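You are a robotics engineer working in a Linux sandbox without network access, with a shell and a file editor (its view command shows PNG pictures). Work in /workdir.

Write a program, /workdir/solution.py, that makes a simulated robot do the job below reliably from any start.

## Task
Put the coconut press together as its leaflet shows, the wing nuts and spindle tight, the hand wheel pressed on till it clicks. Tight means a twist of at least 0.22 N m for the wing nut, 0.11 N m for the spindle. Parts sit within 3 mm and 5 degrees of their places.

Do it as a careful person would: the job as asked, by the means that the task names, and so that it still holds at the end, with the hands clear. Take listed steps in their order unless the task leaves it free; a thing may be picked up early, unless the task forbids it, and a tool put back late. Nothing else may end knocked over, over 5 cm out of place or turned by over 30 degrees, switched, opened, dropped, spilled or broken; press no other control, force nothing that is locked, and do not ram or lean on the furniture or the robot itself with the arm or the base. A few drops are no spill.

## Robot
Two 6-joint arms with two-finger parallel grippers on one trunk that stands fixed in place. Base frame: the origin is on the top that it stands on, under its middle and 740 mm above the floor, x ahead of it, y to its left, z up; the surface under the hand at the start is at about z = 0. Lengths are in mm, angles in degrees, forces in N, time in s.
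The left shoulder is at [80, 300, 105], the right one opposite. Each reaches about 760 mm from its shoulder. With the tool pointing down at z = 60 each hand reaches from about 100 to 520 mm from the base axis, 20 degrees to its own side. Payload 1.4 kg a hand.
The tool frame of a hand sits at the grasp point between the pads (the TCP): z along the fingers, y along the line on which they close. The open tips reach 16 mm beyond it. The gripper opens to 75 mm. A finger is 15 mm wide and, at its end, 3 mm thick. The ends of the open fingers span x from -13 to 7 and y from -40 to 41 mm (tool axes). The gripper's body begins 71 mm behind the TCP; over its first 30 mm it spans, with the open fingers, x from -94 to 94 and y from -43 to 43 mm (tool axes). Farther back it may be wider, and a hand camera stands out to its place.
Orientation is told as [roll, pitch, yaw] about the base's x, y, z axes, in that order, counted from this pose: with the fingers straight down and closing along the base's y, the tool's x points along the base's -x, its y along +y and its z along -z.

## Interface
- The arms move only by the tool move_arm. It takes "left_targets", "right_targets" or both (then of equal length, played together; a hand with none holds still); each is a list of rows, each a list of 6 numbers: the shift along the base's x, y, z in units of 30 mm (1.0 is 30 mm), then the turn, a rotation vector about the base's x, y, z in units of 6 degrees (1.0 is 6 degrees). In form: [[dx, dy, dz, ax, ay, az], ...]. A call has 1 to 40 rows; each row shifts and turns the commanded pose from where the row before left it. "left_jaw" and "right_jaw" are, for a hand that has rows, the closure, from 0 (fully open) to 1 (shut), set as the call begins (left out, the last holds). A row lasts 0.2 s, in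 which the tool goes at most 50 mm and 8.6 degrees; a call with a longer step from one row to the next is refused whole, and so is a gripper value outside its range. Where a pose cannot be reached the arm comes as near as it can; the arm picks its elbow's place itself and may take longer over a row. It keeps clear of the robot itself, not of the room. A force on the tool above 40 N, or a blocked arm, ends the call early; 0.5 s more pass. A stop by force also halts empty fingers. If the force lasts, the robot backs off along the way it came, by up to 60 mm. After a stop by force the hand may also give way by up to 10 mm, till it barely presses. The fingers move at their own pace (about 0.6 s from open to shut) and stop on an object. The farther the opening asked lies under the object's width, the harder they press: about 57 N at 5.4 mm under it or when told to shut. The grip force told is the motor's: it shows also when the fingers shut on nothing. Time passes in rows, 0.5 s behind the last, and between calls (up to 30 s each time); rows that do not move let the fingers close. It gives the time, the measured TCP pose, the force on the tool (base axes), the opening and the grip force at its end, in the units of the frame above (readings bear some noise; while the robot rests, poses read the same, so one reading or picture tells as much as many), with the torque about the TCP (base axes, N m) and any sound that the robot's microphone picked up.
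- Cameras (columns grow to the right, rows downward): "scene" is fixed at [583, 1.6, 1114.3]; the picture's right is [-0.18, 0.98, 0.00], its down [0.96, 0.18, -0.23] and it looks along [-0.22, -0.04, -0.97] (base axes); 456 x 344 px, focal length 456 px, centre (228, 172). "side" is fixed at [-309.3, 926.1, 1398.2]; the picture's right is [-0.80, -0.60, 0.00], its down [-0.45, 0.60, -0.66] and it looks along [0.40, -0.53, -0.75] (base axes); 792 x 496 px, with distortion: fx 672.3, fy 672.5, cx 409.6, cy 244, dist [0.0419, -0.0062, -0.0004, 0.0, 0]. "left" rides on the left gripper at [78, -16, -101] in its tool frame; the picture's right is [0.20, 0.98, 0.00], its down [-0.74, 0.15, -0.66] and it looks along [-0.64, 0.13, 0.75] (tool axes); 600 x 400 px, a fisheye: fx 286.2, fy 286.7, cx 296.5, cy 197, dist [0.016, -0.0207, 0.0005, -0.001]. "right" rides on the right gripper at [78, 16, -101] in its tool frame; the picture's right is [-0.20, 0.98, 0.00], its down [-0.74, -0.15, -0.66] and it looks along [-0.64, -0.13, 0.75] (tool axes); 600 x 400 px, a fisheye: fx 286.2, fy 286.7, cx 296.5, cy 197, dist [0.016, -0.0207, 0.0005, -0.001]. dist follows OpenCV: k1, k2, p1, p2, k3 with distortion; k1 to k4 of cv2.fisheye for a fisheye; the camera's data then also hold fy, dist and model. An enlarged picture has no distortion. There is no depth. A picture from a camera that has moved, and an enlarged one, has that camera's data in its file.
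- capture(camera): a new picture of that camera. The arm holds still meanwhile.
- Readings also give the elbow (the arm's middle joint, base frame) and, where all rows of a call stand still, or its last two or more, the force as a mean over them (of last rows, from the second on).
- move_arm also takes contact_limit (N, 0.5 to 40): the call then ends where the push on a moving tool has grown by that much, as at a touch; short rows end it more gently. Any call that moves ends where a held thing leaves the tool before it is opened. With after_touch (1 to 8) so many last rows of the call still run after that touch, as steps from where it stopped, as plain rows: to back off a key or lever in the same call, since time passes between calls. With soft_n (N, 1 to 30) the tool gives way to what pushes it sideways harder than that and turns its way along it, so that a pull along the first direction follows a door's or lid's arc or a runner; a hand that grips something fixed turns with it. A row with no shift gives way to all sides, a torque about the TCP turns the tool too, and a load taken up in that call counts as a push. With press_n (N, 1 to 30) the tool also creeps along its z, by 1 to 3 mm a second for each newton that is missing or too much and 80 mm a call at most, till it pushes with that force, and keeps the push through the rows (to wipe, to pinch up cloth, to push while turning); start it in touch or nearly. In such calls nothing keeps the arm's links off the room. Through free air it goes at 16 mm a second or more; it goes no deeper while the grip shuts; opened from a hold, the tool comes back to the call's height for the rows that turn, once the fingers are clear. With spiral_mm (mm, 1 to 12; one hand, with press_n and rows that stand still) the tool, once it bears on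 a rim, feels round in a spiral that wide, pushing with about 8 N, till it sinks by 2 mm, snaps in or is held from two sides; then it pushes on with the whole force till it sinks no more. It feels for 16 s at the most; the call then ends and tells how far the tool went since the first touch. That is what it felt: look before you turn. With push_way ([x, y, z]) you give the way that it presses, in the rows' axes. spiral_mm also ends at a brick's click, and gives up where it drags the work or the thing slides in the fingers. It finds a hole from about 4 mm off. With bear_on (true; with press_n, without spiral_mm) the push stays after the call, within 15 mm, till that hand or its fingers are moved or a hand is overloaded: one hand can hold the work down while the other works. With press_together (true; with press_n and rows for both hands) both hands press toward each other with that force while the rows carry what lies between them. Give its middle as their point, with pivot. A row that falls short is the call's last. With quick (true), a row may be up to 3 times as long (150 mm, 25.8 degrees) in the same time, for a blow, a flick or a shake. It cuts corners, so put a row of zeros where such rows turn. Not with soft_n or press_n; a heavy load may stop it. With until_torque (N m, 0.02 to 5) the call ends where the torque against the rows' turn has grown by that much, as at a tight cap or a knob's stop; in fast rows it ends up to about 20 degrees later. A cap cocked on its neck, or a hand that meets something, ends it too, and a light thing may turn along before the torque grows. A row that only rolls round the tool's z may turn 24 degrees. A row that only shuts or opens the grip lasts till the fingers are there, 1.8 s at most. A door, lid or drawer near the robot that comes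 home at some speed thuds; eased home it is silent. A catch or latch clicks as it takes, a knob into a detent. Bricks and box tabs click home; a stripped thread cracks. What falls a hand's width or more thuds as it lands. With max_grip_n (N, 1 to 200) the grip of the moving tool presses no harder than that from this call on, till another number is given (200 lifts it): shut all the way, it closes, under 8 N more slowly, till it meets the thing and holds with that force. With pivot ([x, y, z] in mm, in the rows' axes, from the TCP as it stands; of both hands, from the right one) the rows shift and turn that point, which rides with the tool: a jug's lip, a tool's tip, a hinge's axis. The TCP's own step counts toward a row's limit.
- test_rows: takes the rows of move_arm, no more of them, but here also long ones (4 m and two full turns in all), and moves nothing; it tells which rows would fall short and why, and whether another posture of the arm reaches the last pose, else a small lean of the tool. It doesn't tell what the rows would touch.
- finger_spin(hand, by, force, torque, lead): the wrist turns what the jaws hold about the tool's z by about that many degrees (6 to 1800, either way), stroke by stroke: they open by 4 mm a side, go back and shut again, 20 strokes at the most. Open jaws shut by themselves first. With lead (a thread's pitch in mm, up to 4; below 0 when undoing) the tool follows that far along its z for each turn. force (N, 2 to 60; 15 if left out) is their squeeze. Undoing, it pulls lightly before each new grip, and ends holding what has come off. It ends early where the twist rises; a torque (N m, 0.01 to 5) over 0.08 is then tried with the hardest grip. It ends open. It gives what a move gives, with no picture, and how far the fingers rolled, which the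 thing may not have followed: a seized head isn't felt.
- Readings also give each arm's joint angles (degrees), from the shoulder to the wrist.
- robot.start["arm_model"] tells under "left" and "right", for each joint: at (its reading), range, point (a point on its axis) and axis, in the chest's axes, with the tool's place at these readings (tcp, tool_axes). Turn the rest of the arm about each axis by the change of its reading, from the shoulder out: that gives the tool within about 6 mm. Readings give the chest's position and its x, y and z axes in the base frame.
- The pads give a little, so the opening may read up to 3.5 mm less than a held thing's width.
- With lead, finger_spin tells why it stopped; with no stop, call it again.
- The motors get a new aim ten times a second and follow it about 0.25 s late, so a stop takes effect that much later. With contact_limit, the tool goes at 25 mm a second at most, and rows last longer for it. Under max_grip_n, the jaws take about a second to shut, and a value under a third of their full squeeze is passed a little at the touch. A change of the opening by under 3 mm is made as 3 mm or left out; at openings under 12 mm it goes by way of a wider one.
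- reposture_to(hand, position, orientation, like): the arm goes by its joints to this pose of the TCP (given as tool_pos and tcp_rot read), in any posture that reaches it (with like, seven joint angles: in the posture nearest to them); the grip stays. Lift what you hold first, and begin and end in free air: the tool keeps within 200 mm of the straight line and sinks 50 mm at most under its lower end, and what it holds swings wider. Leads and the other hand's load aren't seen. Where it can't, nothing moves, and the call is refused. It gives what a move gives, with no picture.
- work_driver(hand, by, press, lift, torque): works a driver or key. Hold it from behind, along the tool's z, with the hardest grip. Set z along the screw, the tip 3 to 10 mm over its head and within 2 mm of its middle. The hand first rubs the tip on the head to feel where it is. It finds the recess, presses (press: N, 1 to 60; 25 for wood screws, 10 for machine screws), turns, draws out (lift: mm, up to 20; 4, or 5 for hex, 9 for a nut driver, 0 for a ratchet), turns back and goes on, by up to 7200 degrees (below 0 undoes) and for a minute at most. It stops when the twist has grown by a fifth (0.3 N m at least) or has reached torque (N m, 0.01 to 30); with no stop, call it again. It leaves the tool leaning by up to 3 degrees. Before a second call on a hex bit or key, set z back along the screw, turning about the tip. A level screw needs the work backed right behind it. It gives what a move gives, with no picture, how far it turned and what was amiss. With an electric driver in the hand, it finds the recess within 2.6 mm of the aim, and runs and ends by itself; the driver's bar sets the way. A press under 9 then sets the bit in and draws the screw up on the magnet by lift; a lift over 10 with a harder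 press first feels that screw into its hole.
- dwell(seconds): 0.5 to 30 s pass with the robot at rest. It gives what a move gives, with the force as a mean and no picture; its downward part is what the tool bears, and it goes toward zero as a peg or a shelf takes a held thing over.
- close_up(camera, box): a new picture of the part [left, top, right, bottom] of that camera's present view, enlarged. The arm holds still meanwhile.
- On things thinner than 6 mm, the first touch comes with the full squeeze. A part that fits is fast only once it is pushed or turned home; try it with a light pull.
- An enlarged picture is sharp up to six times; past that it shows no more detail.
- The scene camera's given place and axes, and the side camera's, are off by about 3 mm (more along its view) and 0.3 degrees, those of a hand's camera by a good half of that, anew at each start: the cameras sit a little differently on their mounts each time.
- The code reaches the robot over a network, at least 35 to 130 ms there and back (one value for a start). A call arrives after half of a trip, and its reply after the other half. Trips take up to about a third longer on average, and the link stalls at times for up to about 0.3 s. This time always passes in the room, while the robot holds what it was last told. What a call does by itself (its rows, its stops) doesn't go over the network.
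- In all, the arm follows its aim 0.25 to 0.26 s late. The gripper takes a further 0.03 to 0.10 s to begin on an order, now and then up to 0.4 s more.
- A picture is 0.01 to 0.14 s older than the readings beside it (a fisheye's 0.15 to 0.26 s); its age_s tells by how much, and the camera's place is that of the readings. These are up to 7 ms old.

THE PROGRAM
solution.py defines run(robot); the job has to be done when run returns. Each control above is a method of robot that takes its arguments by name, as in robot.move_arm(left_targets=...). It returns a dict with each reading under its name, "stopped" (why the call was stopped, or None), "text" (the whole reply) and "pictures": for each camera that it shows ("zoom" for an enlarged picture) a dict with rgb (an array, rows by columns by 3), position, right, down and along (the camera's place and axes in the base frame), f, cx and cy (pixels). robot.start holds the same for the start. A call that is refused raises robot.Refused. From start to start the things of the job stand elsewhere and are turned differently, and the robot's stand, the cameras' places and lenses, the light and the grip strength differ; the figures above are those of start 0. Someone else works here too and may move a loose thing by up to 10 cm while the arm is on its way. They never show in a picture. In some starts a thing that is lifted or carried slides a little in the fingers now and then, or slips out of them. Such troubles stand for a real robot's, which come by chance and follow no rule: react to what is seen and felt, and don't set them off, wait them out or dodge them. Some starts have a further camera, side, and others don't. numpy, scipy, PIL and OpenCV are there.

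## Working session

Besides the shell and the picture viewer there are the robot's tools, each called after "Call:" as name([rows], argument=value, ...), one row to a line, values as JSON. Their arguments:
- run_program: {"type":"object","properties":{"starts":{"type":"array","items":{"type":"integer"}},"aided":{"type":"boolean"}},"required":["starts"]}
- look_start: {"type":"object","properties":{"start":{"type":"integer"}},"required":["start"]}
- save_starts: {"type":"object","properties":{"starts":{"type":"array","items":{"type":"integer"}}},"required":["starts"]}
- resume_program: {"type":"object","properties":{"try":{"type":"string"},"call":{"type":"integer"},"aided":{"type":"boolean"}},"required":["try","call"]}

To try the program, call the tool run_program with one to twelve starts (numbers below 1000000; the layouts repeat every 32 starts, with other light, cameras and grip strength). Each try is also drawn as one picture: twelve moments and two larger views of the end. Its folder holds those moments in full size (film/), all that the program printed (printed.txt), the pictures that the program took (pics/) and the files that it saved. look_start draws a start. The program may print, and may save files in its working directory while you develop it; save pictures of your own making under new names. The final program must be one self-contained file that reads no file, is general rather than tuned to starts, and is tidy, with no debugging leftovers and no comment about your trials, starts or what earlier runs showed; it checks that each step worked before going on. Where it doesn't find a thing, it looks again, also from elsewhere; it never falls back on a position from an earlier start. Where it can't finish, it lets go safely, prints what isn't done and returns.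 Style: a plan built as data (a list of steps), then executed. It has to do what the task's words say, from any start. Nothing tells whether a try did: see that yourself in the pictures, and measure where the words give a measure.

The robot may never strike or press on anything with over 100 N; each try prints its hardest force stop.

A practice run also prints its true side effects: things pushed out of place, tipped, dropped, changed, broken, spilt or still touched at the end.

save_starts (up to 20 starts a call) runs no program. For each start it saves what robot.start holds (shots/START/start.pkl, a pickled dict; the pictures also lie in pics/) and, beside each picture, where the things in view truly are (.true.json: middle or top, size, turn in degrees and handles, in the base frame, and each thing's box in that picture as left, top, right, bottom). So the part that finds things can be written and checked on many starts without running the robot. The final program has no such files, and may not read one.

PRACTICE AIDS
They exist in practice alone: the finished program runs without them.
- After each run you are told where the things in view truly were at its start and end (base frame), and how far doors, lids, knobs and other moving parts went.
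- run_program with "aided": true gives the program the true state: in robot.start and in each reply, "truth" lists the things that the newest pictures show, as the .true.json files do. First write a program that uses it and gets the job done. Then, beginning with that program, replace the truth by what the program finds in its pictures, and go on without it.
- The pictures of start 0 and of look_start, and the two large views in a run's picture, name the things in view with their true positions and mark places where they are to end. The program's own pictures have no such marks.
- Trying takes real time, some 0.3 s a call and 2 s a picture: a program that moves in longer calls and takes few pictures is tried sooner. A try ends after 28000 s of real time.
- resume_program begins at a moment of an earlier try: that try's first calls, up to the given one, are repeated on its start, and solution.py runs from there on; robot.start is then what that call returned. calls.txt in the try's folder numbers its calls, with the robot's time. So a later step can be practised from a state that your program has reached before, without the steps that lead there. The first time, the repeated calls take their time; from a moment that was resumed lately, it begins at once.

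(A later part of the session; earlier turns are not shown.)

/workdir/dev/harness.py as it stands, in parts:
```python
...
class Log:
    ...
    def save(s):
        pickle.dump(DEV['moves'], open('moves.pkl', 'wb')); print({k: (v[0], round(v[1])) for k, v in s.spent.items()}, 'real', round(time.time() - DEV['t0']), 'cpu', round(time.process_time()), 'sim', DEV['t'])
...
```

View /workdir/runs/043_start205/film.png

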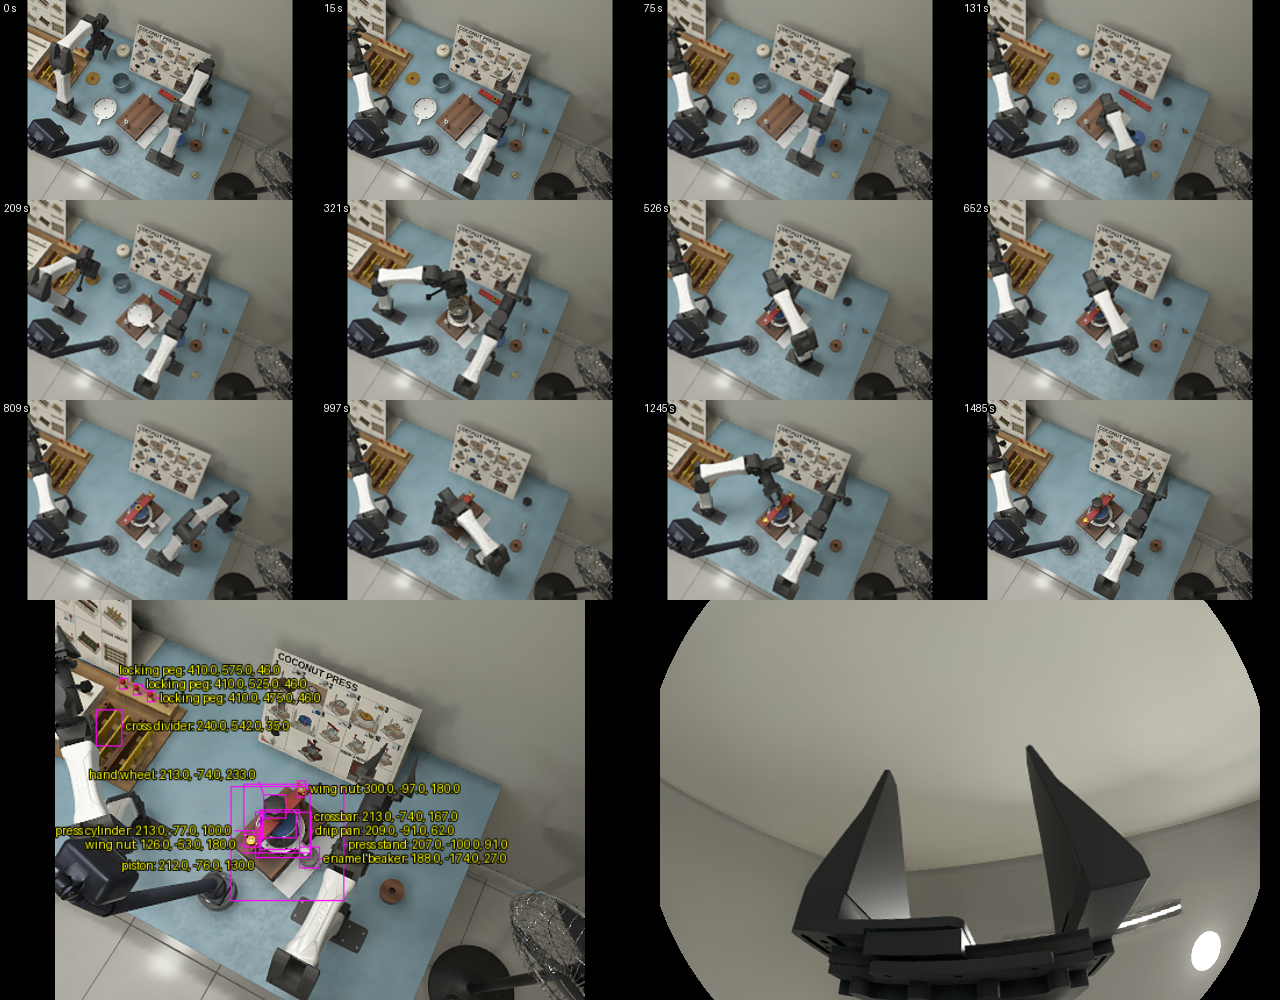

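```bash
cd /workdir
cat > dev/ends43.py <<'E'
import numpy as np
D={
196:dict(stand=(341,-133,-93),pan=(352,-133,-93),sieve=(369,-133),bag=(368,-134),cyl=(368,-133),piston=(368,-134),bar=(369,-135,-93),beaker=(265,-129),n1=(373,-44),n2=(363,-224),sp=(369,-135)),
197:dict(stand=(332,38,96),pan=(321,37,95),sieve=(305,36),bag=(305,36),cyl=(305,36),piston=(305,35),bar=(305,36,-84),beaker=(408,46),n1=(314,-54),n2=(297,125),sp=(305,36)),
198:dict(stand=(319,37,-100),pan=(328,36,-101),sieve=(345,34),bag=(345,33),cyl=(345,33),piston=(344,33),bar=(345,33,-100),beaker=(243,51),n1=(329,-56),n2=(360,121),sp=(345,33)),
199:dict(stand=(356,-253,101),pan=(346,-254,101),sieve=(331,-258),bag=(330,-258),cyl=(331,-257),piston=(330,-257),bar=(331,-258,-79),beaker=(431,-238),n1=(347,-346),n2=(313,-169),sp=(331,-258)),
200:dict(stand=(412,-47,-85),pan=(424,-46,-86),sieve=(439,-44),bag=(439,-45),cyl=(439,-46),piston=(439,-45),bar=(438,-45,-85),beaker=(336,-53),n1=(431,44),n2=(446,-135),sp=(438,-45)),
201:dict(stand=(338,-273,-93),pan=(348,-274,-93),sieve=(365,-275),bag=(365,-275),cyl=(364,-275),piston=(364,-275),bar=(364,-274,-93),beaker=(261,-269),n1=(360,-364),n2=(369,-184),sp=(364,-274)),
202:dict(stand=(332,-149,-11),pan=(335,-139,-11),bag=(338,-122),cyl=(337,-123),piston=(338,-122),bar=(338,-123,-11),beaker=(317,-224),n1=(426,-140),n2=(249,-106),sp=(338,-123)),
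203:dict(stand=(367,-256,-89),pan=(377,-257,-89),cyl=(394,-256),piston=(393,-256),bar=(394,-256,91),beaker=(291,-257),n1=(395,-346),n2=(392,-166),sp=(394,-256)),
204:dict(stand=(237,6,-3),pan=(238,17,-3),bag=(238,32),cyl=(239,33),piston=(238,33),bar=(239,32,-3),beaker=(233,-70),n1=(329,27),n2=(149,37),sp=(239,32)),
205:dict(stand=(207,-100,-14),pan=(209,-91,-13),sieve=(213,-76),bag=(213,-76),cyl=(213,-77),piston=(212,-76),bar=(213,-74,-14),beaker=(188,-174),n1=(300,-97),n2=(126,-53),sp=(213,-74)),
206:dict(stand=(338,52,-93),pan=(348,51,-93),sieve=(365,50),bag=(365,50),cyl=(364,50),piston=(364,50),bar=(365,50,-93),beaker=(262,56),n1=(359,-39),n2=(369,140),sp=(365,50)),
207:dict(stand=(314,-16,-92),pan=(324,-16,-91),sieve=(340,-17),bag=(341,-16),cyl=(341,-16),piston=(341,-17),bar=(340,-17,-92),beaker=(238,-14),n1=(343,73),n2=(338,-107),sp=(340,-17)),
}
for s,d in D.items():
    a=np.radians(d['stand'][2]); ex=np.array([np.cos(a),np.sin(a)]); ey=np.array([-np.sin(a),np.cos(a)])
    axis=(np.array(d['n1'])+d['n2']+d['sp']+np.array(d['stand'][:2])+26.5*ey)/4
    place=dict(pan=axis-16*ey,beaker=axis-102.7*ey)
    out=[]
    for k in ('beaker','pan','sieve','bag','cyl','piston','bar','sp'):
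        if k in d: out.append('%s %.1f'%(k,np.linalg.norm(np.array(d[k][:2])-place.get(k,axis))))
    print(s,' '.join(out),'| pan yaw',d['pan'][2]-d['stand'][2],'bar yaw',(d['bar'][2]-d['stand'][2]+90)%180-90)
E
python3 dev/ends43.py; cat src/90_main.py
```

```text
196 beaker 0.6 pan 0.5 sieve 1.6 bag 0.4 cyl 1.4 piston 0.4 bar 1.1 sp 1.1 | pan yaw 0 bar yaw 0
197 beaker 0.5 pan 0.4 sieve 0.6 bag 0.6 cyl 0.6 piston 0.7 bar 0.6 sp 0.6 | pan yaw -1 bar yaw 0
198 beaker 0.9 pan 1.2 sieve 1.4 bag 0.5 cyl 0.5 piston 0.9 bar 0.5 sp 0.5 | pan yaw -1 bar yaw 0
199 beaker 0.2 pan 0.7 sieve 0.8 bag 0.3 cyl 1.1 piston 0.8 bar 0.8 sp 0.8 | pan yaw 0 bar yaw 0
200 beaker 1.1 pan 1.7 sieve 1.3 bag 0.7 cyl 1.1 piston 0.7 bar 0.4 sp 0.4 | pan yaw -1 bar yaw 0
201 beaker 0.9 pan 0.8 sieve 1.1 bag 1.1 cyl 1.0 piston 1.0 bar 0.4 sp 0.4 | pan yaw 0 bar yaw 0
202 beaker 0.9 pan 0.6 bag 1.1 cyl 0.5 piston 1.1 bar 0.5 sp 0.5 | pan yaw 0 bar yaw 0
203 beaker 0.7 pan 1.0 cyl 0.4 piston 0.6 bar 0.4 sp 0.4 | pan yaw 0 bar yaw 0
204 beaker 0.6 pan 0.9 bag 0.9 cyl 0.9 piston 1.2 bar 0.2 sp 0.2 | pan yaw 0 bar yaw 0
205 beaker 0.3 pan 0.9 sieve 1.4 bag 1.4 cyl 2.4 piston 1.8 bar 0.6 sp 0.6 | pan yaw 1 bar yaw 0
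206 beaker 0.3 pan 0.5 sieve 0.8 bag 0.8 cyl 0.5 piston 0.5 bar 0.8 sp 0.8 | pan yaw 0 bar yaw 0
207 beaker 0.7 pan 0.6 sieve 0.4 bag 1.2 cyl 1.2 piston 0.6 bar 0.4 sp 0.4 | pan yaw 1 bar yaw 0
# ---------------------------------------------------------------- the job

PLAN = [
    Step("beaker", "stand", flat(0, RING_Y, z=PLATE), (44, 6), 0.7),
    Step("pan", "stand", flat(0, 0, z=DECK), (12,), 0.8, free=False),
    Step("sieve", "pan", flat(0, 0, z=4.2), (8,), 0.8),
    Step("bag", "sieve", flat(0, 0, z=4.7), (16,), 0.7, 0.3, beside=("pan",)),
    Step("cylinder", "pan", flat(0, 0, z=4.1), (70, 9), 0.8, 0.5, beside=("bag",)),
    Step("piston", "cylinder", flat(0, 0, z=51), (37,), 0.7, 0.6),
    Step("crossbar", "stand", flat(0, 0, z=SHOULDER), (26,), 0.6, free=False),
    Step("first nut", "stand", flat(POST_X, 0, z=SHOULDER + 12), (14,), 0.5, finish="screw", thread=(1.5, 6, 0.22)),
    Step("second nut", "stand", flat(-POST_X, 0, z=SHOULDER + 12), (14,), 0.5, finish="screw", thread=(1.5, 6, 0.22)),
    Step("spindle", "crossbar", flat(0, 0, z=0.6), (21.5,), 0.6, finish="screw", thread=(5, 4, 0.11)),
    Step("wheel", "spindle", flat(0, 0, z=63.7), (11,), 0.6, finish="press_on"),
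]


class Job(Fitter):
    ATTEMPTS = 10

    def trouble_with(self, subject, action, *arguments):
        """Do something; gives the trouble that came of it, or None."""
        try:
            action(*arguments)
        except (Trouble, self.world.robot.Refused, ValueError, IndexError, RuntimeError, cv2.error) as trouble:
            print(f"{subject}: {trouble}")
            trace("TROUBLE", subject, trouble, where=True)
            return trouble
        return None

    def get_ready(self):
        return any(not self.trouble_with("looking round", self.begin) for _ in range(3))

    def attempt(self, step, again):
        thing = self.world[step.part]
        if again:
            self.recover(step)
        for other in self.world.things.values():
            if other.fallen and not other.known:
                self.retrieve(other)
        self.take_stock()
        if not thing.known and not thing.fallen:
            self.search()
        if not thing.known:
            self.retrieve(thing)
        if not thing.known:
            self.suppose_seated(step)
            raise Gone(f"the {thing.name} is not on the table")
        self.check_turn(thing)
        if not self.seated(step):
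            self.take_to_seat(step)
            self.check_turn(thing)
            if not self.seated(step):
                raise Trouble(f"the {thing.name} does not sit right")
        if step.pitch:
            self.tighten(step)

    def do(self, step):
        """Carry out a step, trying again after trouble; true if it is done."""
        for arm in self.arms:
            arm.heard = ""
        troubles = []
        while len(troubles) < self.ATTEMPTS and sum(isinstance(trouble, Gone) for trouble in troubles) < 2:
            troubles.append(self.trouble_with(step.part, self.attempt, step, bool(troubles)))
            if not troubles[-1]:
                return True
        return False

    def stand_down(self, step):
        """Leave the hands empty and clear of the work."""
        for arm in self.arms:
            for _ in range(2):
                if arm.held:
                    self.trouble_with(arm.name + " arm", self.unload, arm, step)
            if not arm.held:
                self.trouble_with(arm.name + " arm", self.let_go, arm)
            self.trouble_with(arm.name + " arm", self.park, arm)


def run(robot):
    job, left = Job(robot), list(PLAN)
    if job.get_ready():
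        while left and job.do(left[0]):
            left.pop(0)
    job.stand_down((left or PLAN)[0])
    print("Not done: " + ", ".join(step.part for step in left) if left else "The press is put together.")
```

```bash
cd /workdir && cat src/85_skills.py
```

```text
# ---------------------------------------------------------------- picking and placing

class Step:
    """A part and its seat, a frame on a support (None: the table); free: its turn about the vertical is free.

    gates: the heights above the seat at which the part has to pass something closely;
    slack: how exactly it has to be aimed there; leeway: how far it may be set toward the middle of the stand;
    finish: the Worker's method that ends the step; beside: other parts that show where the seat is;
    thread: its pitch, its turns and the twist that is tight.
    """

    def __init__(self, part, support, seat, gates, slack, leeway=0.0, free=True, finish="set_down", beside=(),
                 thread=(0, 0, 0)):
        self.part, self.support, self.offset, self.gates = part, support, seat, gates
        self.slack, self.leeway, self.free, self.finish, self.beside = slack, leeway, free, finish, beside
        self.pitch, self.turns, self.torque = thread

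    def tolerance(self, thing):
        lean = np.clip(100 / thing.shape.radius, 1, 2)
        turn = 8 if self.free else np.degrees(self.slack / thing.shape.radius) + 0.2
        return np.array([self.slack, self.slack, 2.5, lean, lean, turn])


class Planner(Retriever):
    """Chooses arm and grip for a step."""

    def seat(self, step):
        if not step.support:
            return step.offset
        seat = self.world[step.support].pose() @ step.offset
        inward = (self.world["stand"].pose() - seat)[:3, 3] * [1, 1, 0]
        return shifted(seat, unit(inward) * min(np.linalg.norm(inward), step.leeway))

    def unbar(self):
        for arm in self.arms:
            arm.barred.clear()

    def table_merits(self, arm, thing, poses, which):
        """Merits of some grips on a thing that would lie at each of the poses: (pose, grip, like turn of the part)."""
        grips = grips_of(thing)
        tools = poses[:, None, None] @ alike(thing.kind) @ grips.frames[which, None]
        merits, level = np.full(tools.shape[:3], -1.0), np.abs(tools[..., 2, 1]) < 0.14
        gaps = np.broadcast_to(grips.openings[which, None], merits.shape)
        merits[level] = Room(self.world, arm, (thing,), alone=True).merits(tools[level], gaps[level], (0, 15, 30))
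        return merits

    def pick_merits(self, arm, thing):
        """Merits of each grip (rows) on a thing as it lies, for each like turn of it (columns)."""
        grips, room = grips_of(thing), Room(self.world, arm, alone=True)
        tools, need = thing.pose() @ alike(thing.kind) @ grips.frames[:, None], 0.5 if thing.fallen else 1
        if thing.askew():
            return room.merits(tools, grips.openings[:, None], (0, 15, 30, 50), True, need)
        merits = room.merits(tools, grips.openings[:, None], (0, 15, 30), False, need)
        return np.where(np.abs(tools[..., 2, 1]) < 0.17, merits, -1)

    def seat_merits(self, arm, step):
        """Merits of each grip (rows) for each way (columns) in which the part may be turned at its seat."""
        thing, seat, top = self.world[step.part], self.seat(step), max(step.gates)
        grips, ways = grips_of(thing), turns(15) if step.free else alike(thing.kind)
        room = Room(self.world, arm, (thing,), [] if step.free else [(thing.shape, seat)], True)
        lifts = (top - 5, top + 22) if step.pitch else (0, top / 2 + 6, top + 22)
        merits = room.merits(seat @ ways @ grips.frames[:, None], grips.openings[:, None], lifts)
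        merits[~grips.firm] = -1
        if step.pitch:
            merits = np.min([np.roll(merits, k, 1) for k in range(4)], axis=0)
        return merits, ways

    def best(self, arm, thing, pick, place, ways, which=slice(None)):
        """The best choice from the merits of picking (grip, like turn) and of placing (grip, way)."""
        grips, a, b = grips_of(thing), pick.max(1), place.max(1)
        merit = np.where(np.minimum(a, b) > 0, np.minimum(a, b) + 0.2 * (a + b) - grips.costs[which] + 1.5, 0)
        g = merit.argmax()
        like, row = alike(thing.kind)[pick[g].argmax()], np.arange(len(grips.frames))[which][g]
        return grips.choice(merit[g], arm, row, like @ grips.frames[row], ways[place[g].argmax()] @ inv(like))

    def choose(self, step):
        thing = self.world[step.part]
        return max((self.best(arm, thing, self.pick_merits(arm, thing), *self.seat_merits(arm, step))
                    for arm in self.arms), key=lambda choice: choice.merit)

    def free_places(self, thing, rest, count):
        """Poses at random in which the thing would lie at rest on bare table, well clear of all else."""
        world = self.world
        cells = AREA[(ndimage.distance_transform_edt(world.top) * CELL > 45) & (world.bare > 0)]
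        cells = cells[np.min([np.linalg.norm(cells - arm.base[:2], axis=1) for arm in self.arms], axis=0) < 470]
        cells = cells[self.random.integers(len(cells), size=40 * count)]
        poses = frame(np.c_[cells, np.zeros(len(cells))], spin(2, self.random.uniform(0, 360, len(cells)))) @ rest
        skin = thing.shape.skin[::len(thing.shape.skin) // 60 + 1]
        balls = placed(poses, np.c_[skin, np.zeros(len(skin))])
        bare = ndimage.map_coordinates(world.bare, np.moveaxis(balls[..., :2] - AREA[0, 0], -1, 0) / CELL, order=0)
        clear = Room(world, self.arms[0], (thing,)).apart(balls[..., :3].reshape(-1, 3)).reshape(len(poses), -1)
        poses = poses[(clear.min(1) > 22) & bare.all(1)][:count]
        if not len(poses):
            raise Trouble("no free place on the table")
        return poses

    def onward(self, step, poses):
        """For each pose on the table, the merit of the best grip that takes the part from there to its seat."""
        thing, best = self.world[step.part], np.zeros(len(poses))
        for arm in self.arms:
            place = self.seat_merits(arm, step)[0]
            which = leading(thing, place)
            merits = np.minimum(self.table_merits(arm, thing, poses, which).max(2), place[which].max(1))
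            best = np.maximum(best, (merits - 0.5 * grips_of(thing).costs[which]).max(1, initial=0))
        return best

    def relay(self, step):
        """The choice that best takes the part to a better place on the table, and the step to that place."""
        thing, found = self.world[step.part], []
        poses = self.free_places(thing, thing.kind.rest, 250)
        onward = self.onward(step, poses)
        order = np.argsort(-onward)[:60]
        for arm in self.arms:
            pick = self.pick_merits(arm, thing)
            which = leading(thing, np.where(grips_of(thing).within(62, thing.kind.rest)[:, None], pick, -1))
            for k, place in zip(order, self.table_merits(arm, thing, poses[order], which)) if which else ():
                choice = self.best(arm, thing, pick[which], place, alike(thing.kind), which)
                merit = choice.merit and max(choice.merit + onward[k] - 1.3, (choice.merit + onward[k]) / 20)
                found.append((choice._replace(merit=merit), poses[k]))
        choice, pose = max(found, key=lambda entry: entry[0].merit, default=(Choice(0, *[None] * 5), None))
        return choice, Step(step.part, None, pose, (0,), 4, free=False)

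    def airy_tools(self, arm, thing):
        """Tool frames at random in which the arm would hold a thing in free air, between the arms."""
        count, room = 9000, Room(self.world, arm, (thing,), alone=True)
        turn, pitch, roll = self.random.uniform((-180, 0, -180), (180, 150, 180), (count, 3)).T
        tools = frame(self.random.uniform((200, -170, 130), (480, 170, 380), (count, 3)),
                      spin(2, turn) @ spin(1, -pitch) @ spin(2, roll) @ DOWN)
        tools = tools[arm.ease(joints_for(tools, arm.base)) > 12]
        return tools[(room.clearance(joints_for(tools, arm.base)) > 35)
                     & (room.apart(tools[:, :3, 3]) > min(1.4 * thing.shape.radius, 50))]

    def meetings(self, giver, thing):
        """Ways to pass a thing to the other hand, which can set it down right: (merit, both choices, its pose)."""
        grips, taker, likes = grips_of(thing), giver.other, alike(thing.kind)
        pick, airy = self.pick_merits(giver, thing), self.airy_tools(giver, thing)
        rows = np.repeat(np.flatnonzero(grips.within(36, thing.kind.rest)), len(likes))
        takes = np.resize(likes, (len(rows), 4, 4)) @ grips.frames[rows]
        hands = np.array([placed(T, taker.hand(grips.openings[k])) for T, k in zip(takes, rows)])
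        for g in leading(thing, pick):
            give = likes[pick[g].argmax()] @ grips.frames[g]
            apart = nearest(placed(give, giver.hand(grips.openings[g])), hands)
            worth = np.minimum(apart, 8) / 8 - grips.costs[rows] - 0.3 * takes[:, :3, 2] @ give[:3, 2]
            few = [k for k in np.argsort(-worth) if apart[k] > 2][:40]
            tools = airy[:, None] @ inv(give) @ takes[few]
            ease = np.min([taker.ease(joints_for(tools @ frame(-back * Z), taker.base)) for back in (0, 60)], axis=0)
            merit = np.where(ease > 8, np.minimum(ease, 25) / 25 + worth[few] + pick[g].max() + 3, 0)
            for i, k in zip(*np.unravel_index(np.argsort(-merit, axis=None)[:min(30, (merit > 0).sum())], merit.shape)):
                yield (merit[i, k], grips.choice(1, giver, g, give),
                       grips.choice(1, taker, rows[few[k]], takes[few[k]]), airy[i] @ inv(give))

    def meeting(self, thing):
        """The best way to pass a thing from hand to hand: both choices and its pose in the air; or None."""
        ways = [way for giver in self.arms for way in self.meetings(giver, thing)]
        for _, give, take, pose in sorted(ways, key=lambda way: -way[0]):
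            room = Room(self.world, take.arm, (thing,))
            room.beware_of(give.arm.balls(joints_for(pose @ give.grip, give.arm.base), give.opening))
            if (room.merits(pose @ take.grip[None], take.opening, (0, 30, 60), True) > 0.5).all() \
                    and room.apart(apply(pose, thing.shape.skin)).min() > 25:
                return give, take, pose
        return None

    def shoves(self, arm, thing):
        """Ways to push a thing along and round with the shut fingers: (merit, arm, tool frame, direction)."""
        count, middle, skin = 3000, thing.middle(), apply(thing.pose(), thing.shape.skin)
        heading, turn, tilt = self.random.uniform((-180, -180, 0), (180, 180, 50), (count, 3)).T
        ways, R = spin(2, heading)[..., 0], spin(2, turn) @ spin(1, -tilt) @ DOWN
        waist = skin[np.argsort(np.abs(skin[:, 2] - middle[2]))[:len(skin) // 4]]
        spots, sides = self.random.choice(waist, count), ConvexHull(waist[:, :2], qhull_options="QJ").equations
        tools, room = frame(spots - 18 * ways - R @ (12 * Z), R), Room(self.world, arm, (thing,), alone=True)
        meets = np.flatnonzero(((spots + 9 * ways)[:, :2] @ sides[:, :2].T + sides[:, 2]).max(1) < -3.5)
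        merits = np.minimum(Room(self.world, arm, alone=True).merits(tools[meets], 0, (0, 20, 45)),
                            room.merits(shifted(tools, 50 * ways)[meets], 0, (0, 20, 45)))
        inland, now = ndimage.distance_transform_edt(self.world.top) * CELL, room.apart(skin).min()
        for k, merit in zip(meets[merits > 0][:150], merits[merits > 0]):
            clear = [room.apart(skin + length * ways[k]).min() for length in (15, 35)]
            if min(clear) > min(now, 4) - 1 and inland[distance_from(middle + 90 * ways[k]) < CELL].any():
                lever = abs(np.cross(spots[k] - middle, ways[k])[2]) / thing.shape.radius
                yield min(merit, 0.5) + lever + min(clear[1], 40) / 40, arm, tools[k], ways[k]


def leading(thing, merits):
    """The numbers of the best few grips."""
    return [g for g in np.argsort(grips_of(thing).costs - merits.max(1) + 9 * (merits.max(1) <= 0))[:10]
            if merits[g].max() > 0]


class Worker(Planner):
    IN_HAND = [3, 1, 3, 3, 5, 3]

    def hover(self, thing, tool, up=Z):
        """The lift of the tool at which its fingertips are well above the thing."""
        return min(((apply(thing.pose(), thing.shape.corners) - tool[:3, 3]) @ up).max() + 42, 70)

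    def pick(self, thing, choice):
        world, arm = self.world, choice.arm
        up = -(thing.pose() @ choice.grip)[:3, 2] if thing.askew() else Z
        tool = lambda lift: shifted(thing.pose() @ choice.grip, lift * up)
        high, arm.opening = self.hover(thing, tool(0), up), choice.opening
        arm.barred.append(tool(0))
        self.go_over(arm, tool(0), high, up)
        missing, lay = self.missing(), thing.local
        world.orient(arm)
        if self.missing() != missing or not (world.look_at if thing.parent else world.confirm)(arm.camera, thing) \
                or thing.local is not lay:
            raise Trouble(f"things are not as they were at the {thing.name}")
        if not (Room(world, arm, (thing,)).spare(joints_for(tool(0), arm.base), arm.opening) > 0.4
                and arm.reaches(arm.line(tool(-1)))):
            raise Trouble(f"the hand cannot get to the {thing.name} this way")
        arm.glide(arm.line(tool(high - 20)), pace=10)
        if world.look_at(arm.camera, thing) == 0:
            raise Trouble(f"the {thing.name} is not where it was")
        arm.settle(tool(high - 20), PAD, [3, 3, 6, 3, 3, 3], 3)
        arm.glide(arm.line(tool(0)), pace=10)
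        world.look_at(arm.camera, thing)
        if arm.settle(tool(0), PAD, [1.6, 1.6, 1.4, 2.5, 2.5, 3], 4)[1] > 2.2:
            raise Trouble(f"the fingers do not get round the {thing.name}")
        arm.jaws(0, rows=7, max_grip_n=grips_of(thing).force)
        trace("gripped", thing.name, arm.gap, arm.squeeze)
        if not choice.width - 4.5 < arm.gap < choice.width + 4:
            raise Trouble(f"the fingers did not get the {thing.name}")
        arm.held, arm.width = thing, arm.gap
        arm.drag.carry(min(thing.shape.radius / 350, 0.2))
        thing.hang_on(arm, [0.8, 1.2, 0.8, 1.5, 1.5, 1.5], self.IN_HAND)
        if arm.other.held:
            arm.other.held = None
            self.let_go(arm.other, endwise=True)
        else:
            self.rise(arm, 35)
        self.check_hold(arm)
        arm.barred.pop()

    def check_hold(self, arm):
        thing = arm.held
        self.world.belief.loosen(thing.name, [0.1, 0.05, 0.1, 0.1, 0.2, 0.1])
        if not self.world.look_at(arm.camera, thing):
            raise Trouble(f"the {thing.name} is not in the hand as it was")
        trace("hold", thing.name, arm.gap, arm.squeeze, self.world.belief[thing.name])

    def measure(self, arm, step):
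        """Look at the held part and at its seat with every camera that can see them."""
        world, thing = self.world, arm.held
        self.check_hold(arm)
        if step.support:
            around = [world[name] for name in (step.support, *step.beside)]
            corners = thing.shape.corners * [1.25, 1.25, 1]
            points = np.vstack([apply(T, corners) for T in (thing.pose(), self.seat(step))])
            world.look(arm.camera, around, points)
            for camera in world.fixed:
                world.look(camera, [*around, thing], points)
            trace("relative", thing.name, (inv(self.seat(step)) @ thing.pose())[:3, 3], lean_of(thing.pose()), "sd", np.sqrt(np.diag(thing.seen_from(world[step.support])[1])))

    def height(self, step):
        return self.world[step.part].pose()[2, 3] - self.seat(step)[2, 3]

    def misfit(self, step):
        """How far the part is from its seat, or from its thread, in multiples of what will do."""
        thing = self.world[step.part]
        T = inv(self.seat(step)) @ thing.pose()
        turn = 0 if step.free else wrap(yaw_of(T), 360 / thing.kind.fold)
        return max(np.hypot(*T[:2, 3]) / 2.2, (T[2, 3] - step.turns * step.pitch) / 2.4, -T[2, 3] / 4,
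                   lean_of(T) / 4, abs(turn) / 4)

    def clicked(self):
        return any(sound in arm.heard for arm in self.arms for sound in ("snap", "click"))

    def seated(self, step):
        return self.clicked() if step.finish == "press_on" else self.misfit(step) < 1

    def align(self, arm, step, tool, gate, fine=1.0):
        """Hold the part just over a gate, exactly in line with its seat."""
        thing = arm.held
        arm.glide(arm.line(tool(gate + 4)), pace=8, free=gate == step.gates[0])
        for _ in range(3):
            self.measure(arm, step)
            foot = (inv(arm.pose()) @ thing.pose())[:3, 3]
            if not arm.settle(tool(gate + 4), foot, fine * step.tolerance(thing))[0]:
                break

    def bring(self, arm, step, way):
        """Carry the held part over its seat; gives the tool's frame for each height of the part above it."""
        thing = arm.held
        tool = lambda lift: shifted(self.seat(step) @ way @ inv(thing.pose()) @ arm.pose(), lift * Z)
        over = tool(step.gates[0])
        self.go(arm, shifted(over, min(22, arm.headroom(over)) * Z))
        self.world.orient(arm)
        self.measure(arm, step)
        self.align(arm, step, tool, step.gates[0])
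        return tool

    def lower(self, arm, step, tool):
        """Lower the held part through its gates; where it catches, lean on it more and feel round for the way in."""
        thing = arm.held
        for gate in step.gates:
            for attempt in range(5):
                if attempt or gate != step.gates[0]:
                    self.align(arm, step, tool, gate)
                low, ring = tool(max(gate - 7, -3) - 3 * attempt), [*circle(3, 0, 6), 0 * Z] if attempt else []
                arm.glide(arm.line(low) + [arm.readings_for(shifted(low, aside)) for aside in ring], pace=5, free=False)
                self.check_hold(arm)
                trace("gate", gate, self.height(step), arm.force, (inv(self.seat(step)) @ thing.pose())[:2, 3])
                if self.height(step) < gate - 3:
                    break
            else:
                raise Trouble(f"the {thing.name} does not go in")

    def set_down(self, arm, step, tool):
        thing, world = arm.held, self.world
        if step.support:
            self.lower(arm, step, tool)
        goal = 0.0
        for _ in range(20):
            goal = max(self.height(step) - 12, -2.5) if goal > -2.5 else goal - self.height(step)
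            arm.glide(arm.line(tool(goal)), pace=5, free=False, still=2)
            trace("down", goal, self.height(step), arm.force, (inv(self.seat(step)) @ thing.pose())[:2, 3])
            if self.height(step) > goal + 8 or (goal <= -2.5 and self.height(step) < 1.2):
                break
        self.measure(arm, step)
        if self.height(step) > 5:
            raise Trouble(f"the {thing.name} does not go down")
        if step.support and np.linalg.norm((thing.pose() - self.seat(step))[:2, 3]) > 1:
            self.align(arm, step, tool, -3, 0.7)
        self.release(arm, world["stand"] if step.support else None)
        seen = [world.look_at(camera, thing, [world[step.support]] if step.support else [])
                for camera in (arm.camera, *world.fixed)]
        trace("placed", thing.name, seen, (inv(self.seat(step)) @ thing.pose())[:3, 3], lean_of(thing.pose()), "in stand", (inv(world["stand"].pose()) @ thing.pose())[:3, 3])
        if not any(seen):
            raise Trouble(f"the {thing.name} is not where it was put")

    def release(self, arm, parent):
        arm.held.hang_on(parent, [0.7, 0.7, 0.7, 0.7, 0.7, 1], [2, 2, 2, 2, 2, 2])
        arm.held = None
        self.let_go(arm)

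    def let_go(self, arm, endwise=False):
        arm.jaws(arm.opening, rows=3)
        arm.drag.carry(0)
        self.rise(arm, *(45, -arm.pose()[:3, 2]) if endwise else (20,))

    def carry_out(self, step, choice):
        trace("choose", step.part, step.support, choice.arm.name, choice.merit, choice.width, lean_of(DOWN @ choice.grip[:3, :3]), self.seat(step)[:3, 3])
        arm = choice.arm
        self.clear_for(arm)
        self.pick(self.world[step.part], choice)
        tool = self.bring(arm, step, choice.way)
        arm.barred.append(tool(0))
        getattr(self, step.finish)(arm, step, tool)
        arm.barred.pop()

    def turn_over(self, step, give, take, pose):
        """Pass the part from one hand to the other, and set it down the right way up."""
        thing = self.world[step.part]
        trace("meeting", give.arm.name, give.width, take.width, pose[:3, 3], lean_of(pose), (pose @ give.grip)[:3, 2], (pose @ take.grip)[:3, 2])
        self.clear_for(give.arm)
        self.pick(thing, give)
        self.go(give.arm, pose @ inv(thing.pose()) @ give.arm.pose())
        self.check_hold(give.arm)
        self.pick(thing, take)
        self.lay_down(take.arm, step)

    def shove(self, thing):
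        """Push a loose thing that no grip gets at a little way, and see how it then lies."""
        shoves = [shove for arm in self.arms * 5 for shove in self.shoves(arm, thing)]
        if not shoves:
            raise Trouble(f"no hand gets at the {thing.name} as it lies")
        _, arm, tool, way = max(shoves, key=lambda shove: shove[0])
        trace("shove", thing.name, arm.name, tool[:3, 3], way, lean_of(DOWN @ tool[:3, :3]), thing.middle(), thing.pose()[:3, 2])
        self.clear_for(arm)
        arm.opening = 0
        self.go_over(arm, tool, self.hover(thing, tool))
        arm.glide(arm.line(tool), pace=10)
        arm.follow(arm.line(shifted(tool, 50 * way)), pace=5, free=False, contact_limit=20)
        arm.glide(arm.line(shifted(arm.pose(), -12 * way)), pace=10, free=False)
        self.rise(arm, self.hover(thing, tool))
        self.world.lose(thing)
        self.retrieve(thing)

    def take_to_seat(self, step):
        """Take the part to its seat, by way of a better place on the table where no good grip does it at once."""
        thing, choice = self.world[step.part], self.choose(step)
        for count in range(4):
            if choice.merit > (0 if count else 1.6):
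                break
            first, relay = self.relay(step)
            if first.merit > (choice.merit and choice.merit + 0.25):
                self.carry_out(relay, first)
            elif choice.merit or thing.parent:
                break
            elif thing.askew() and (meeting := self.meeting(thing)):
                self.turn_over(step, *meeting)
            elif any(arm.barred for arm in self.arms):
                self.unbar()
            else:
                self.shove(thing)
            choice = self.choose(step)
        if choice.merit <= 0:
            self.unbar()
            raise Trouble(f"no grip takes the {step.part} to its seat")
        self.carry_out(step, choice)

    def lay_down(self, arm, step):
        """Put the held part on a free place on the table, as it usually lies if the hand can."""
        thing, ways, hold = arm.held, alike(arm.held.kind), inv(arm.held.pose()) @ arm.pose()
        for rest in (thing.kind.rest, thing.kind.resting(DOWN @ hold[:3, :3].T)):
            poses = self.free_places(thing, rest, 150)
            tools = poses[:, None] @ ways @ hold
            merits = Room(self.world, arm, alone=True).merits(tools, arm.opening, (0, 15, 30))
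            if merits.max() > 0:
                break
            thing.fallen = True
        worth = np.where(merits > 0, merits + self.onward(step, poses)[:, None] - np.abs(tools[..., 2, 1]), -9)
        k, way = np.unravel_index(worth.argmax(), worth.shape)
        aside = Step(step.part, None, poses[k], (0,), 4, free=False)
        self.clear_for(arm)
        self.rise(arm, 10)
        self.set_down(arm, aside, self.bring(arm, aside, ways[way]))

    def suppose_seated(self, step, yaw=0.0):
        self.world[step.part].put(step.offset @ flat(0, 0, yaw, step.turns * step.pitch), [1] * 6,
                                  self.world[step.support], [3, 3, 4, 4, 4, 30 if step.free else 5])

    def unload(self, arm, step):
        """Be rid of the held part: let go of it at its seat or lay it down, if it is still in the hand."""
        world, thing = self.world, arm.held
        arm.jaws(None)
        if arm.gap < 1.5 or (arm.gap < arm.width - 4 and arm.squeeze < 3):
            arm.held, thing.fallen, T = None, True, inv(self.seat(step)) @ thing.pose()
            if np.hypot(*T[:2, 3]) < 40:
                self.suppose_seated(step, yaw_of(T))
            else:
                world.lose(thing)
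            return self.let_go(arm)
        thing.play = 2.5 * np.array(self.IN_HAND)
        world.look_at(arm.camera, thing)
        if self.seated(step) or self.misfit(step) < 1:
            self.release(arm, world["stand"])
        else:
            self.lay_down(arm, step)

    def recover(self, step):
        """After trouble: get the hands empty and clear, and see where the part is."""
        thing = self.world[step.part]
        for arm in sorted(self.arms, key=lambda arm: bool(arm.held)):
            if arm.held:
                self.unload(arm, step)
            elif Room(self.world, arm).clearance(arm.joints()) < 12:
                self.let_go(arm, endwise=thing.known and thing.askew())
        if thing.known and thing.parent:
            self.recheck(thing)
        if thing.known and thing.parent and self.height(step) < -5:
            self.world.lose(thing)
        thing.sure = False
```

```bash
cd /workdir && sed -n 1,8p runs/043_start204/calls.txt | cut -c1-300; echo ...; tail -25 runs/043_start204/calls.txt | cut -c1-300; grep -c -i -E "snap|click" runs/043_start*/calls.txt; cat src/87_thread.py; cat dev/tight.py
```

```text
1 0.2 s capture
2 0.4 s capture
3 0.6 s capture
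4 1.1 s close_up
5 1.9 s capture
6 2.1 s capture
7 2.4 s capture
8 8.9 s move_arm
...
1051 1726.7 s move_arm
1052 1726.8 s close_up
1053 1727.0 s close_up
1054 1727.2 s close_up
1055 1727.5 s close_up
1056 1728.5 s move_arm
1057 1731.2 s move_arm
1058 1731.2 s close_up
1059 1733.0 s move_arm
1060 1733.1 s close_up
1061 1733.4 s close_up
1062 1733.6 s close_up
1063 1733.7 s close_up
1064 1737.1 s move_arm
1065 1740.5 s move_arm
1066 1744.0 s move_arm
1067 1747.5 s move_arm
1068 1748.9 s move_arm
1069 1751.1 s move_arm
1070 1752.3 s move_arm
1071 1754.1 s move_arm
1072 1756.1 s move_arm
1073 1757.3 s move_arm
1074 1759.3 s move_arm
1075 1764.2 s move_arm
runs/043_start196/calls.txt:0
runs/043_start197/calls.txt:0
runs/043_start198/calls.txt:0
runs/043_start199/calls.txt:0
runs/043_start200/calls.txt:0
runs/043_start201/calls.txt:0
runs/043_start202/calls.txt:0
runs/043_start203/calls.txt:0
runs/043_start204/calls.txt:0
runs/043_start205/calls.txt:0
runs/043_start206/calls.txt:0
runs/043_start207/calls.txt:0
# ---------------------------------------------------------------- threads and the push fit

TURNING = {"nut": Grips(200, (0, 44, 8, jaw_frames(across(90), range(20, 71, 5), 6))),
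           "spindle": Grips(200, (0, 27.6, 9, jaw_frames(across(90), range(20, 76, 5), about=57)))}

Swing = collections.namedtuple("Swing", "merit arm grip first middle last")


class Fitter(Worker):
    """Turns parts home in strokes about the vertical, with the hand leaning as far as its reach asks."""

    def swing_for(self, arm, step):
        """The best range of headings, clockwise from the first, through which the hand can go round the part."""
        thing, grips = self.world[step.part], TURNING[step.part.split()[-1]]
        tools = frame(self.seat(step)[:3, 3]) @ turns(5) @ grips.frames[:, None]
        room = Room(self.world, arm, (thing,), alone=True)
        merits = least = room.merits(tools, grips.openings[0], (0, max(self.height(step), 0)))
        swings = []
        for count in range(1, 23):
            least = np.minimum(least, np.roll(merits, count, 1))
            worth = (least > 0) * (np.minimum(least, 0.6) + 0.1 * least + count / 15 - grips.costs[:, None] / 2)
            g, k = np.unravel_index(worth.argmax(), worth.shape)
            swings.append(Swing(worth[g, k], arm, grips.frames[g], *5 * (k - count * np.array([0, 0.5, 1]))))
        return max(swings[13:], key=lambda swing: swing.merit)

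    def heading(self, swing):
        return swing.middle + wrap(yaw_of(swing.arm.pose() @ inv(swing.grip)) - swing.middle)

    def round_part(self, step, swing, heading, lift=0.0):
        """The tool's frame about the part, at a heading."""
        return flat(*self.seat(step)[:2, 3], heading, self.world[step.part].pose()[2, 3] + lift) @ swing.grip

    def arc(self, step, swing, to, sink=0.0):
        """Readings for the way round the part to a heading, going down by sink."""
        start = self.heading(swing)
        shares = np.linspace(0, 1, int(abs(to - start) / 10) + 2)[1:]
        return [swing.arm.readings_for(self.round_part(step, swing, start + share * (to - start), -share * sink))
                for share in shares]

    def hold_heading(self, step, swing):
        """The first heading at which the jaws meet a wing nut squarely: on its hub, or on the tips of its wings."""
        thing, headings = self.world[step.part], swing.first - np.arange(0, 90, 2.0)
        off = np.abs(wrap(headings - yaw_of(thing.pose()), 180))
        return headings[np.argmax((off < 16) | (off > 81))] if thing.kind.fold else swing.first

    def take_thread(self, arm, step, tool):
        """Set the held part on its thread, turn it under a light push, and pull; true if it stays."""
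        axis, rest = frame(self.seat(step)[:3, 3]), step.turns * step.pitch
        hold = inv(axis) @ tool(0)
        turned_by = lambda turn, height: arm.readings_for(axis @ flat(0, 0, -turn, height) @ hold)
        arm.glide(arm.line(tool(rest - 7)), pace=5, free=False)
        arm.follow([turned_by(turn, rest - 7) for turn in range(0, 46, 5)], pace=15, free=False, until_torque=0.5)
        self.measure(arm, step)
        low = self.height(step)
        arm.follow([turned_by(45, height) for height in (rest, rest + 9)], pace=5, free=False, still=2)
        self.measure(arm, step)
        trace("thread", low, self.height(step), arm.force, (inv(self.seat(step)) @ arm.held.pose())[:2, 3])
        if self.height(step) > min(low + 4, rest + 4.5):
            return False
        arm.follow([turned_by(45, rest - 1)], pace=5, free=False)
        return True

    def screw(self, arm, step, tool):
        thing = arm.held
        for _ in range(4):
            if self.take_thread(arm, step, tool):
                break
            self.align(arm, step, tool, step.gates[-1])
        else:
            raise Trouble(f"the {thing.name} does not take its thread")
        self.release(arm, self.world[step.support])
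        yaw = yaw_of(inv(self.seat(step)) @ thing.pose())
        thing.put(step.offset @ flat(0, 0, yaw, (step.turns - 0.1) * step.pitch), [0.2, 0.2, 0.5, 0.2, 0.2, 5],
                  self.world[step.support], [0, 0, 2, 0, 0, 20])

    def encircle(self, step, swing):
        """Bring the open jaws round the part to where a stroke begins."""
        arm, thing = swing.arm, self.world[step.part]
        arm.glide(self.arc(step, swing, self.hold_heading(step, swing)), pace=46, still=0)
        if not self.world.look_at(arm.camera, thing, [self.world[step.support]]):
            raise Trouble(f"the {thing.name} is not on its thread")
        arm.settle(self.round_part(step, swing, self.hold_heading(step, swing)), PAD, [2.5, 2.5, 3, 4, 4, 8], 3)

    def twist(self, arm, step):
        """The torque about the part's axis against a clockwise turn, with the joints' friction in it."""
        return arm.torque[2] + np.cross(arm.pose()[:3, 3] - self.seat(step)[:3, 3], arm.force)[2] / 1000

    def stroke(self, step, swing, gently):
        """Take the part, turn it clockwise and let go; true if the twist rose. Gently: step by step, until tight."""
        arm, thing, enough = swing.arm, self.world[step.part], 0.2 + 1.8 * step.torque
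        self.encircle(step, swing)
        start, end = self.heading(swing), swing.last
        if gently:
            arm.jaws(0, rows=1, max_grip_n=200)
            for heading in np.arange(start - 3, max(end, start - 60), -3):
                arm.follow([arm.readings_for(self.round_part(step, swing, heading))], pace=15, free=False, still=2)
                trace("twist", heading, self.heading(swing), self.twist(arm, step), arm.gap, arm.force, arm.torque)
                if self.twist(arm, step) > enough:
                    break
            risen = self.twist(arm, step) > enough
        else:
            path = self.arc(step, swing, end, (start - end) / 360 * step.pitch)
            risen = not arm.follow(path, pace=40, wait=2, still=0, free=False, gap=0, max_grip_n=200,
                                   until_torque=step.torque + 0.2) or self.twist(arm, step) > enough - 0.1
        turn = self.heading(swing) - start
        trace("stroke", thing.name, self.height(step), yaw_of(thing.pose()), start, turn, arm.gap, arm.force, self.twist(arm, step), risen)
        thing.local = nudge(thing.local, np.r_[0, 0, turn / 360 * step.pitch, 0, 0, turn])
        self.world.belief.loosen(thing.name, [0.02, 0.02, 0.08 * step.pitch, 0.02, 0.02, 15 if risen else 5])
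        arm.jaws(arm.opening, rows=1)
        return risen

    def tighten(self, step):
        thing = self.world[step.part]
        swing = max((self.swing_for(arm, step) for arm in self.arms), key=lambda swing: swing.merit)
        arm = swing.arm
        arm.opening = TURNING[step.part.split()[-1]].openings[0]
        trace("swing", arm.name, swing.merit, lean_of(DOWN @ swing.grip[:3, :3]), swing.first, swing.last)
        if swing.merit <= 0:
            self.unbar()
            raise Trouble(f"no hand can turn the {thing.name}")
        self.clear_for(arm)
        tool = self.round_part(step, swing, swing.middle)
        arm.barred.append(shifted(tool, -self.height(step) * Z))
        self.go_over(arm, tool, self.hover(thing, tool) - 15)
        self.world.orient(arm)
        self.world.look_at(arm.camera, thing, [self.world[step.support]])
        arm.glide(arm.line(self.round_part(step, swing, swing.middle)), pace=10)
        risen = tight = False
        for _ in range(int((self.height(step) / step.pitch + 1.5) * 8)):
            gently, risen = risen, self.stroke(step, swing, risen)
            tight = gently and risen
            if tight:
                break
        arm.glide(self.arc(step, swing, swing.middle), pace=46)
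        self.world.look_at(arm.camera, thing, [self.world[step.support]])
        self.rise(arm, 20)
        if not tight or self.height(step) > 2.5:
            raise Trouble(f"the {thing.name} does not get tight")
        self.unbar()
        self.world["crossbar"].play[:] = thing.play[:] = 0

    def press_on(self, arm, step, tool):
        """Push the held part down, harder each time, until it clicks, turning a little in the way that tightens."""
        thing = arm.held
        self.lower(arm, step, tool)
        arm.glide(arm.line(tool(0)), pace=4, free=False, still=2)
        self.measure(arm, step)
        rest = shifted(thing.pose(), -self.height(step) * Z)
        hold = inv(thing.pose()) @ arm.pose()
        for count, peak in enumerate(range(16, 66, 4), 1):
            q = arm.readings_for(rest @ flat(0, 0, -0.9 * min(count, 4)) @ hold)
            forces = np.r_[2, 4, np.linspace(6, peak, 6), np.linspace(peak, 0, 6)]
            pushed = arm.send([arm.bearing(q, force, inv(hold)[:3, 3]) for force in forces])
            trace("push", peak, self.height(step), arm.force, arm.torque, arm.aim - arm.q, arm.q - q, arm.heard)
            if self.clicked() or not pushed:
                break
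        self.release(arm, self.world[step.support])
        if not self.clicked():
            raise Trouble(f"the {thing.name} does not click")
# tight.py RUN: the twist at the end of the last stroke, against the reading of free strokes (friction)
import sys,glob,re,numpy as np
for d in sorted(glob.glob('/workdir/runs/%s_*'%sys.argv[1])):
    free={}; out=[]; tw=[]
    for l in open(d+'/trace.txt'):
        w=l.split()
        if len(w)>2 and w[2]=='twist': tw.append((float(w[4]),float(w[5])))
        if len(w)>2 and w[2]=='stroke':
            n=w[3]
            if w[-1]=='False' and not tw: free.setdefault(n,[]).append(float(w[-2]))
            if w[-1]=='True' and tw:
                f=np.array(free.get(n,[0])); out.append('%s free %.2f(max %.2f) end %.2f turned %.0f in %d'%(n[:3],np.median(f),f.max(),tw[-1][1],tw[0][0]-tw[-1][0],len(tw)))
            tw=[]
    print(d[-8:],' | '.join(out))
```

```bash
cd /workdir && python3 - <<'E'
from PIL import Image, ImageDraw
import glob
W=Image.new('RGB',(4*480,3*400))
for i,s in enumerate(range(196,208)):
    f=sorted(glob.glob('runs/043_start%d/film/11_*'%s))[0]
    im=Image.open(f).convert('RGB'); print(s,im.size)
    im=im.resize((480,int(480*im.size[1]/im.size[0])))
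    W.paste(im,((i%4)*480,(i//4)*400)); ImageDraw.Draw(W).text(((i%4)*480+4,(i//4)*400+4),str(s),fill=(255,255,0))
W.save('/tmp/ends.png')
E
```

```text
196 (640, 400)
197 (640, 400)
198 (640, 400)
199 (640, 400)
200 (640, 400)
201 (640, 400)
202 (640, 400)
203 (640, 400)
204 (640, 400)
205 (640, 400)
206 (640, 400)
207 (640, 400)
```

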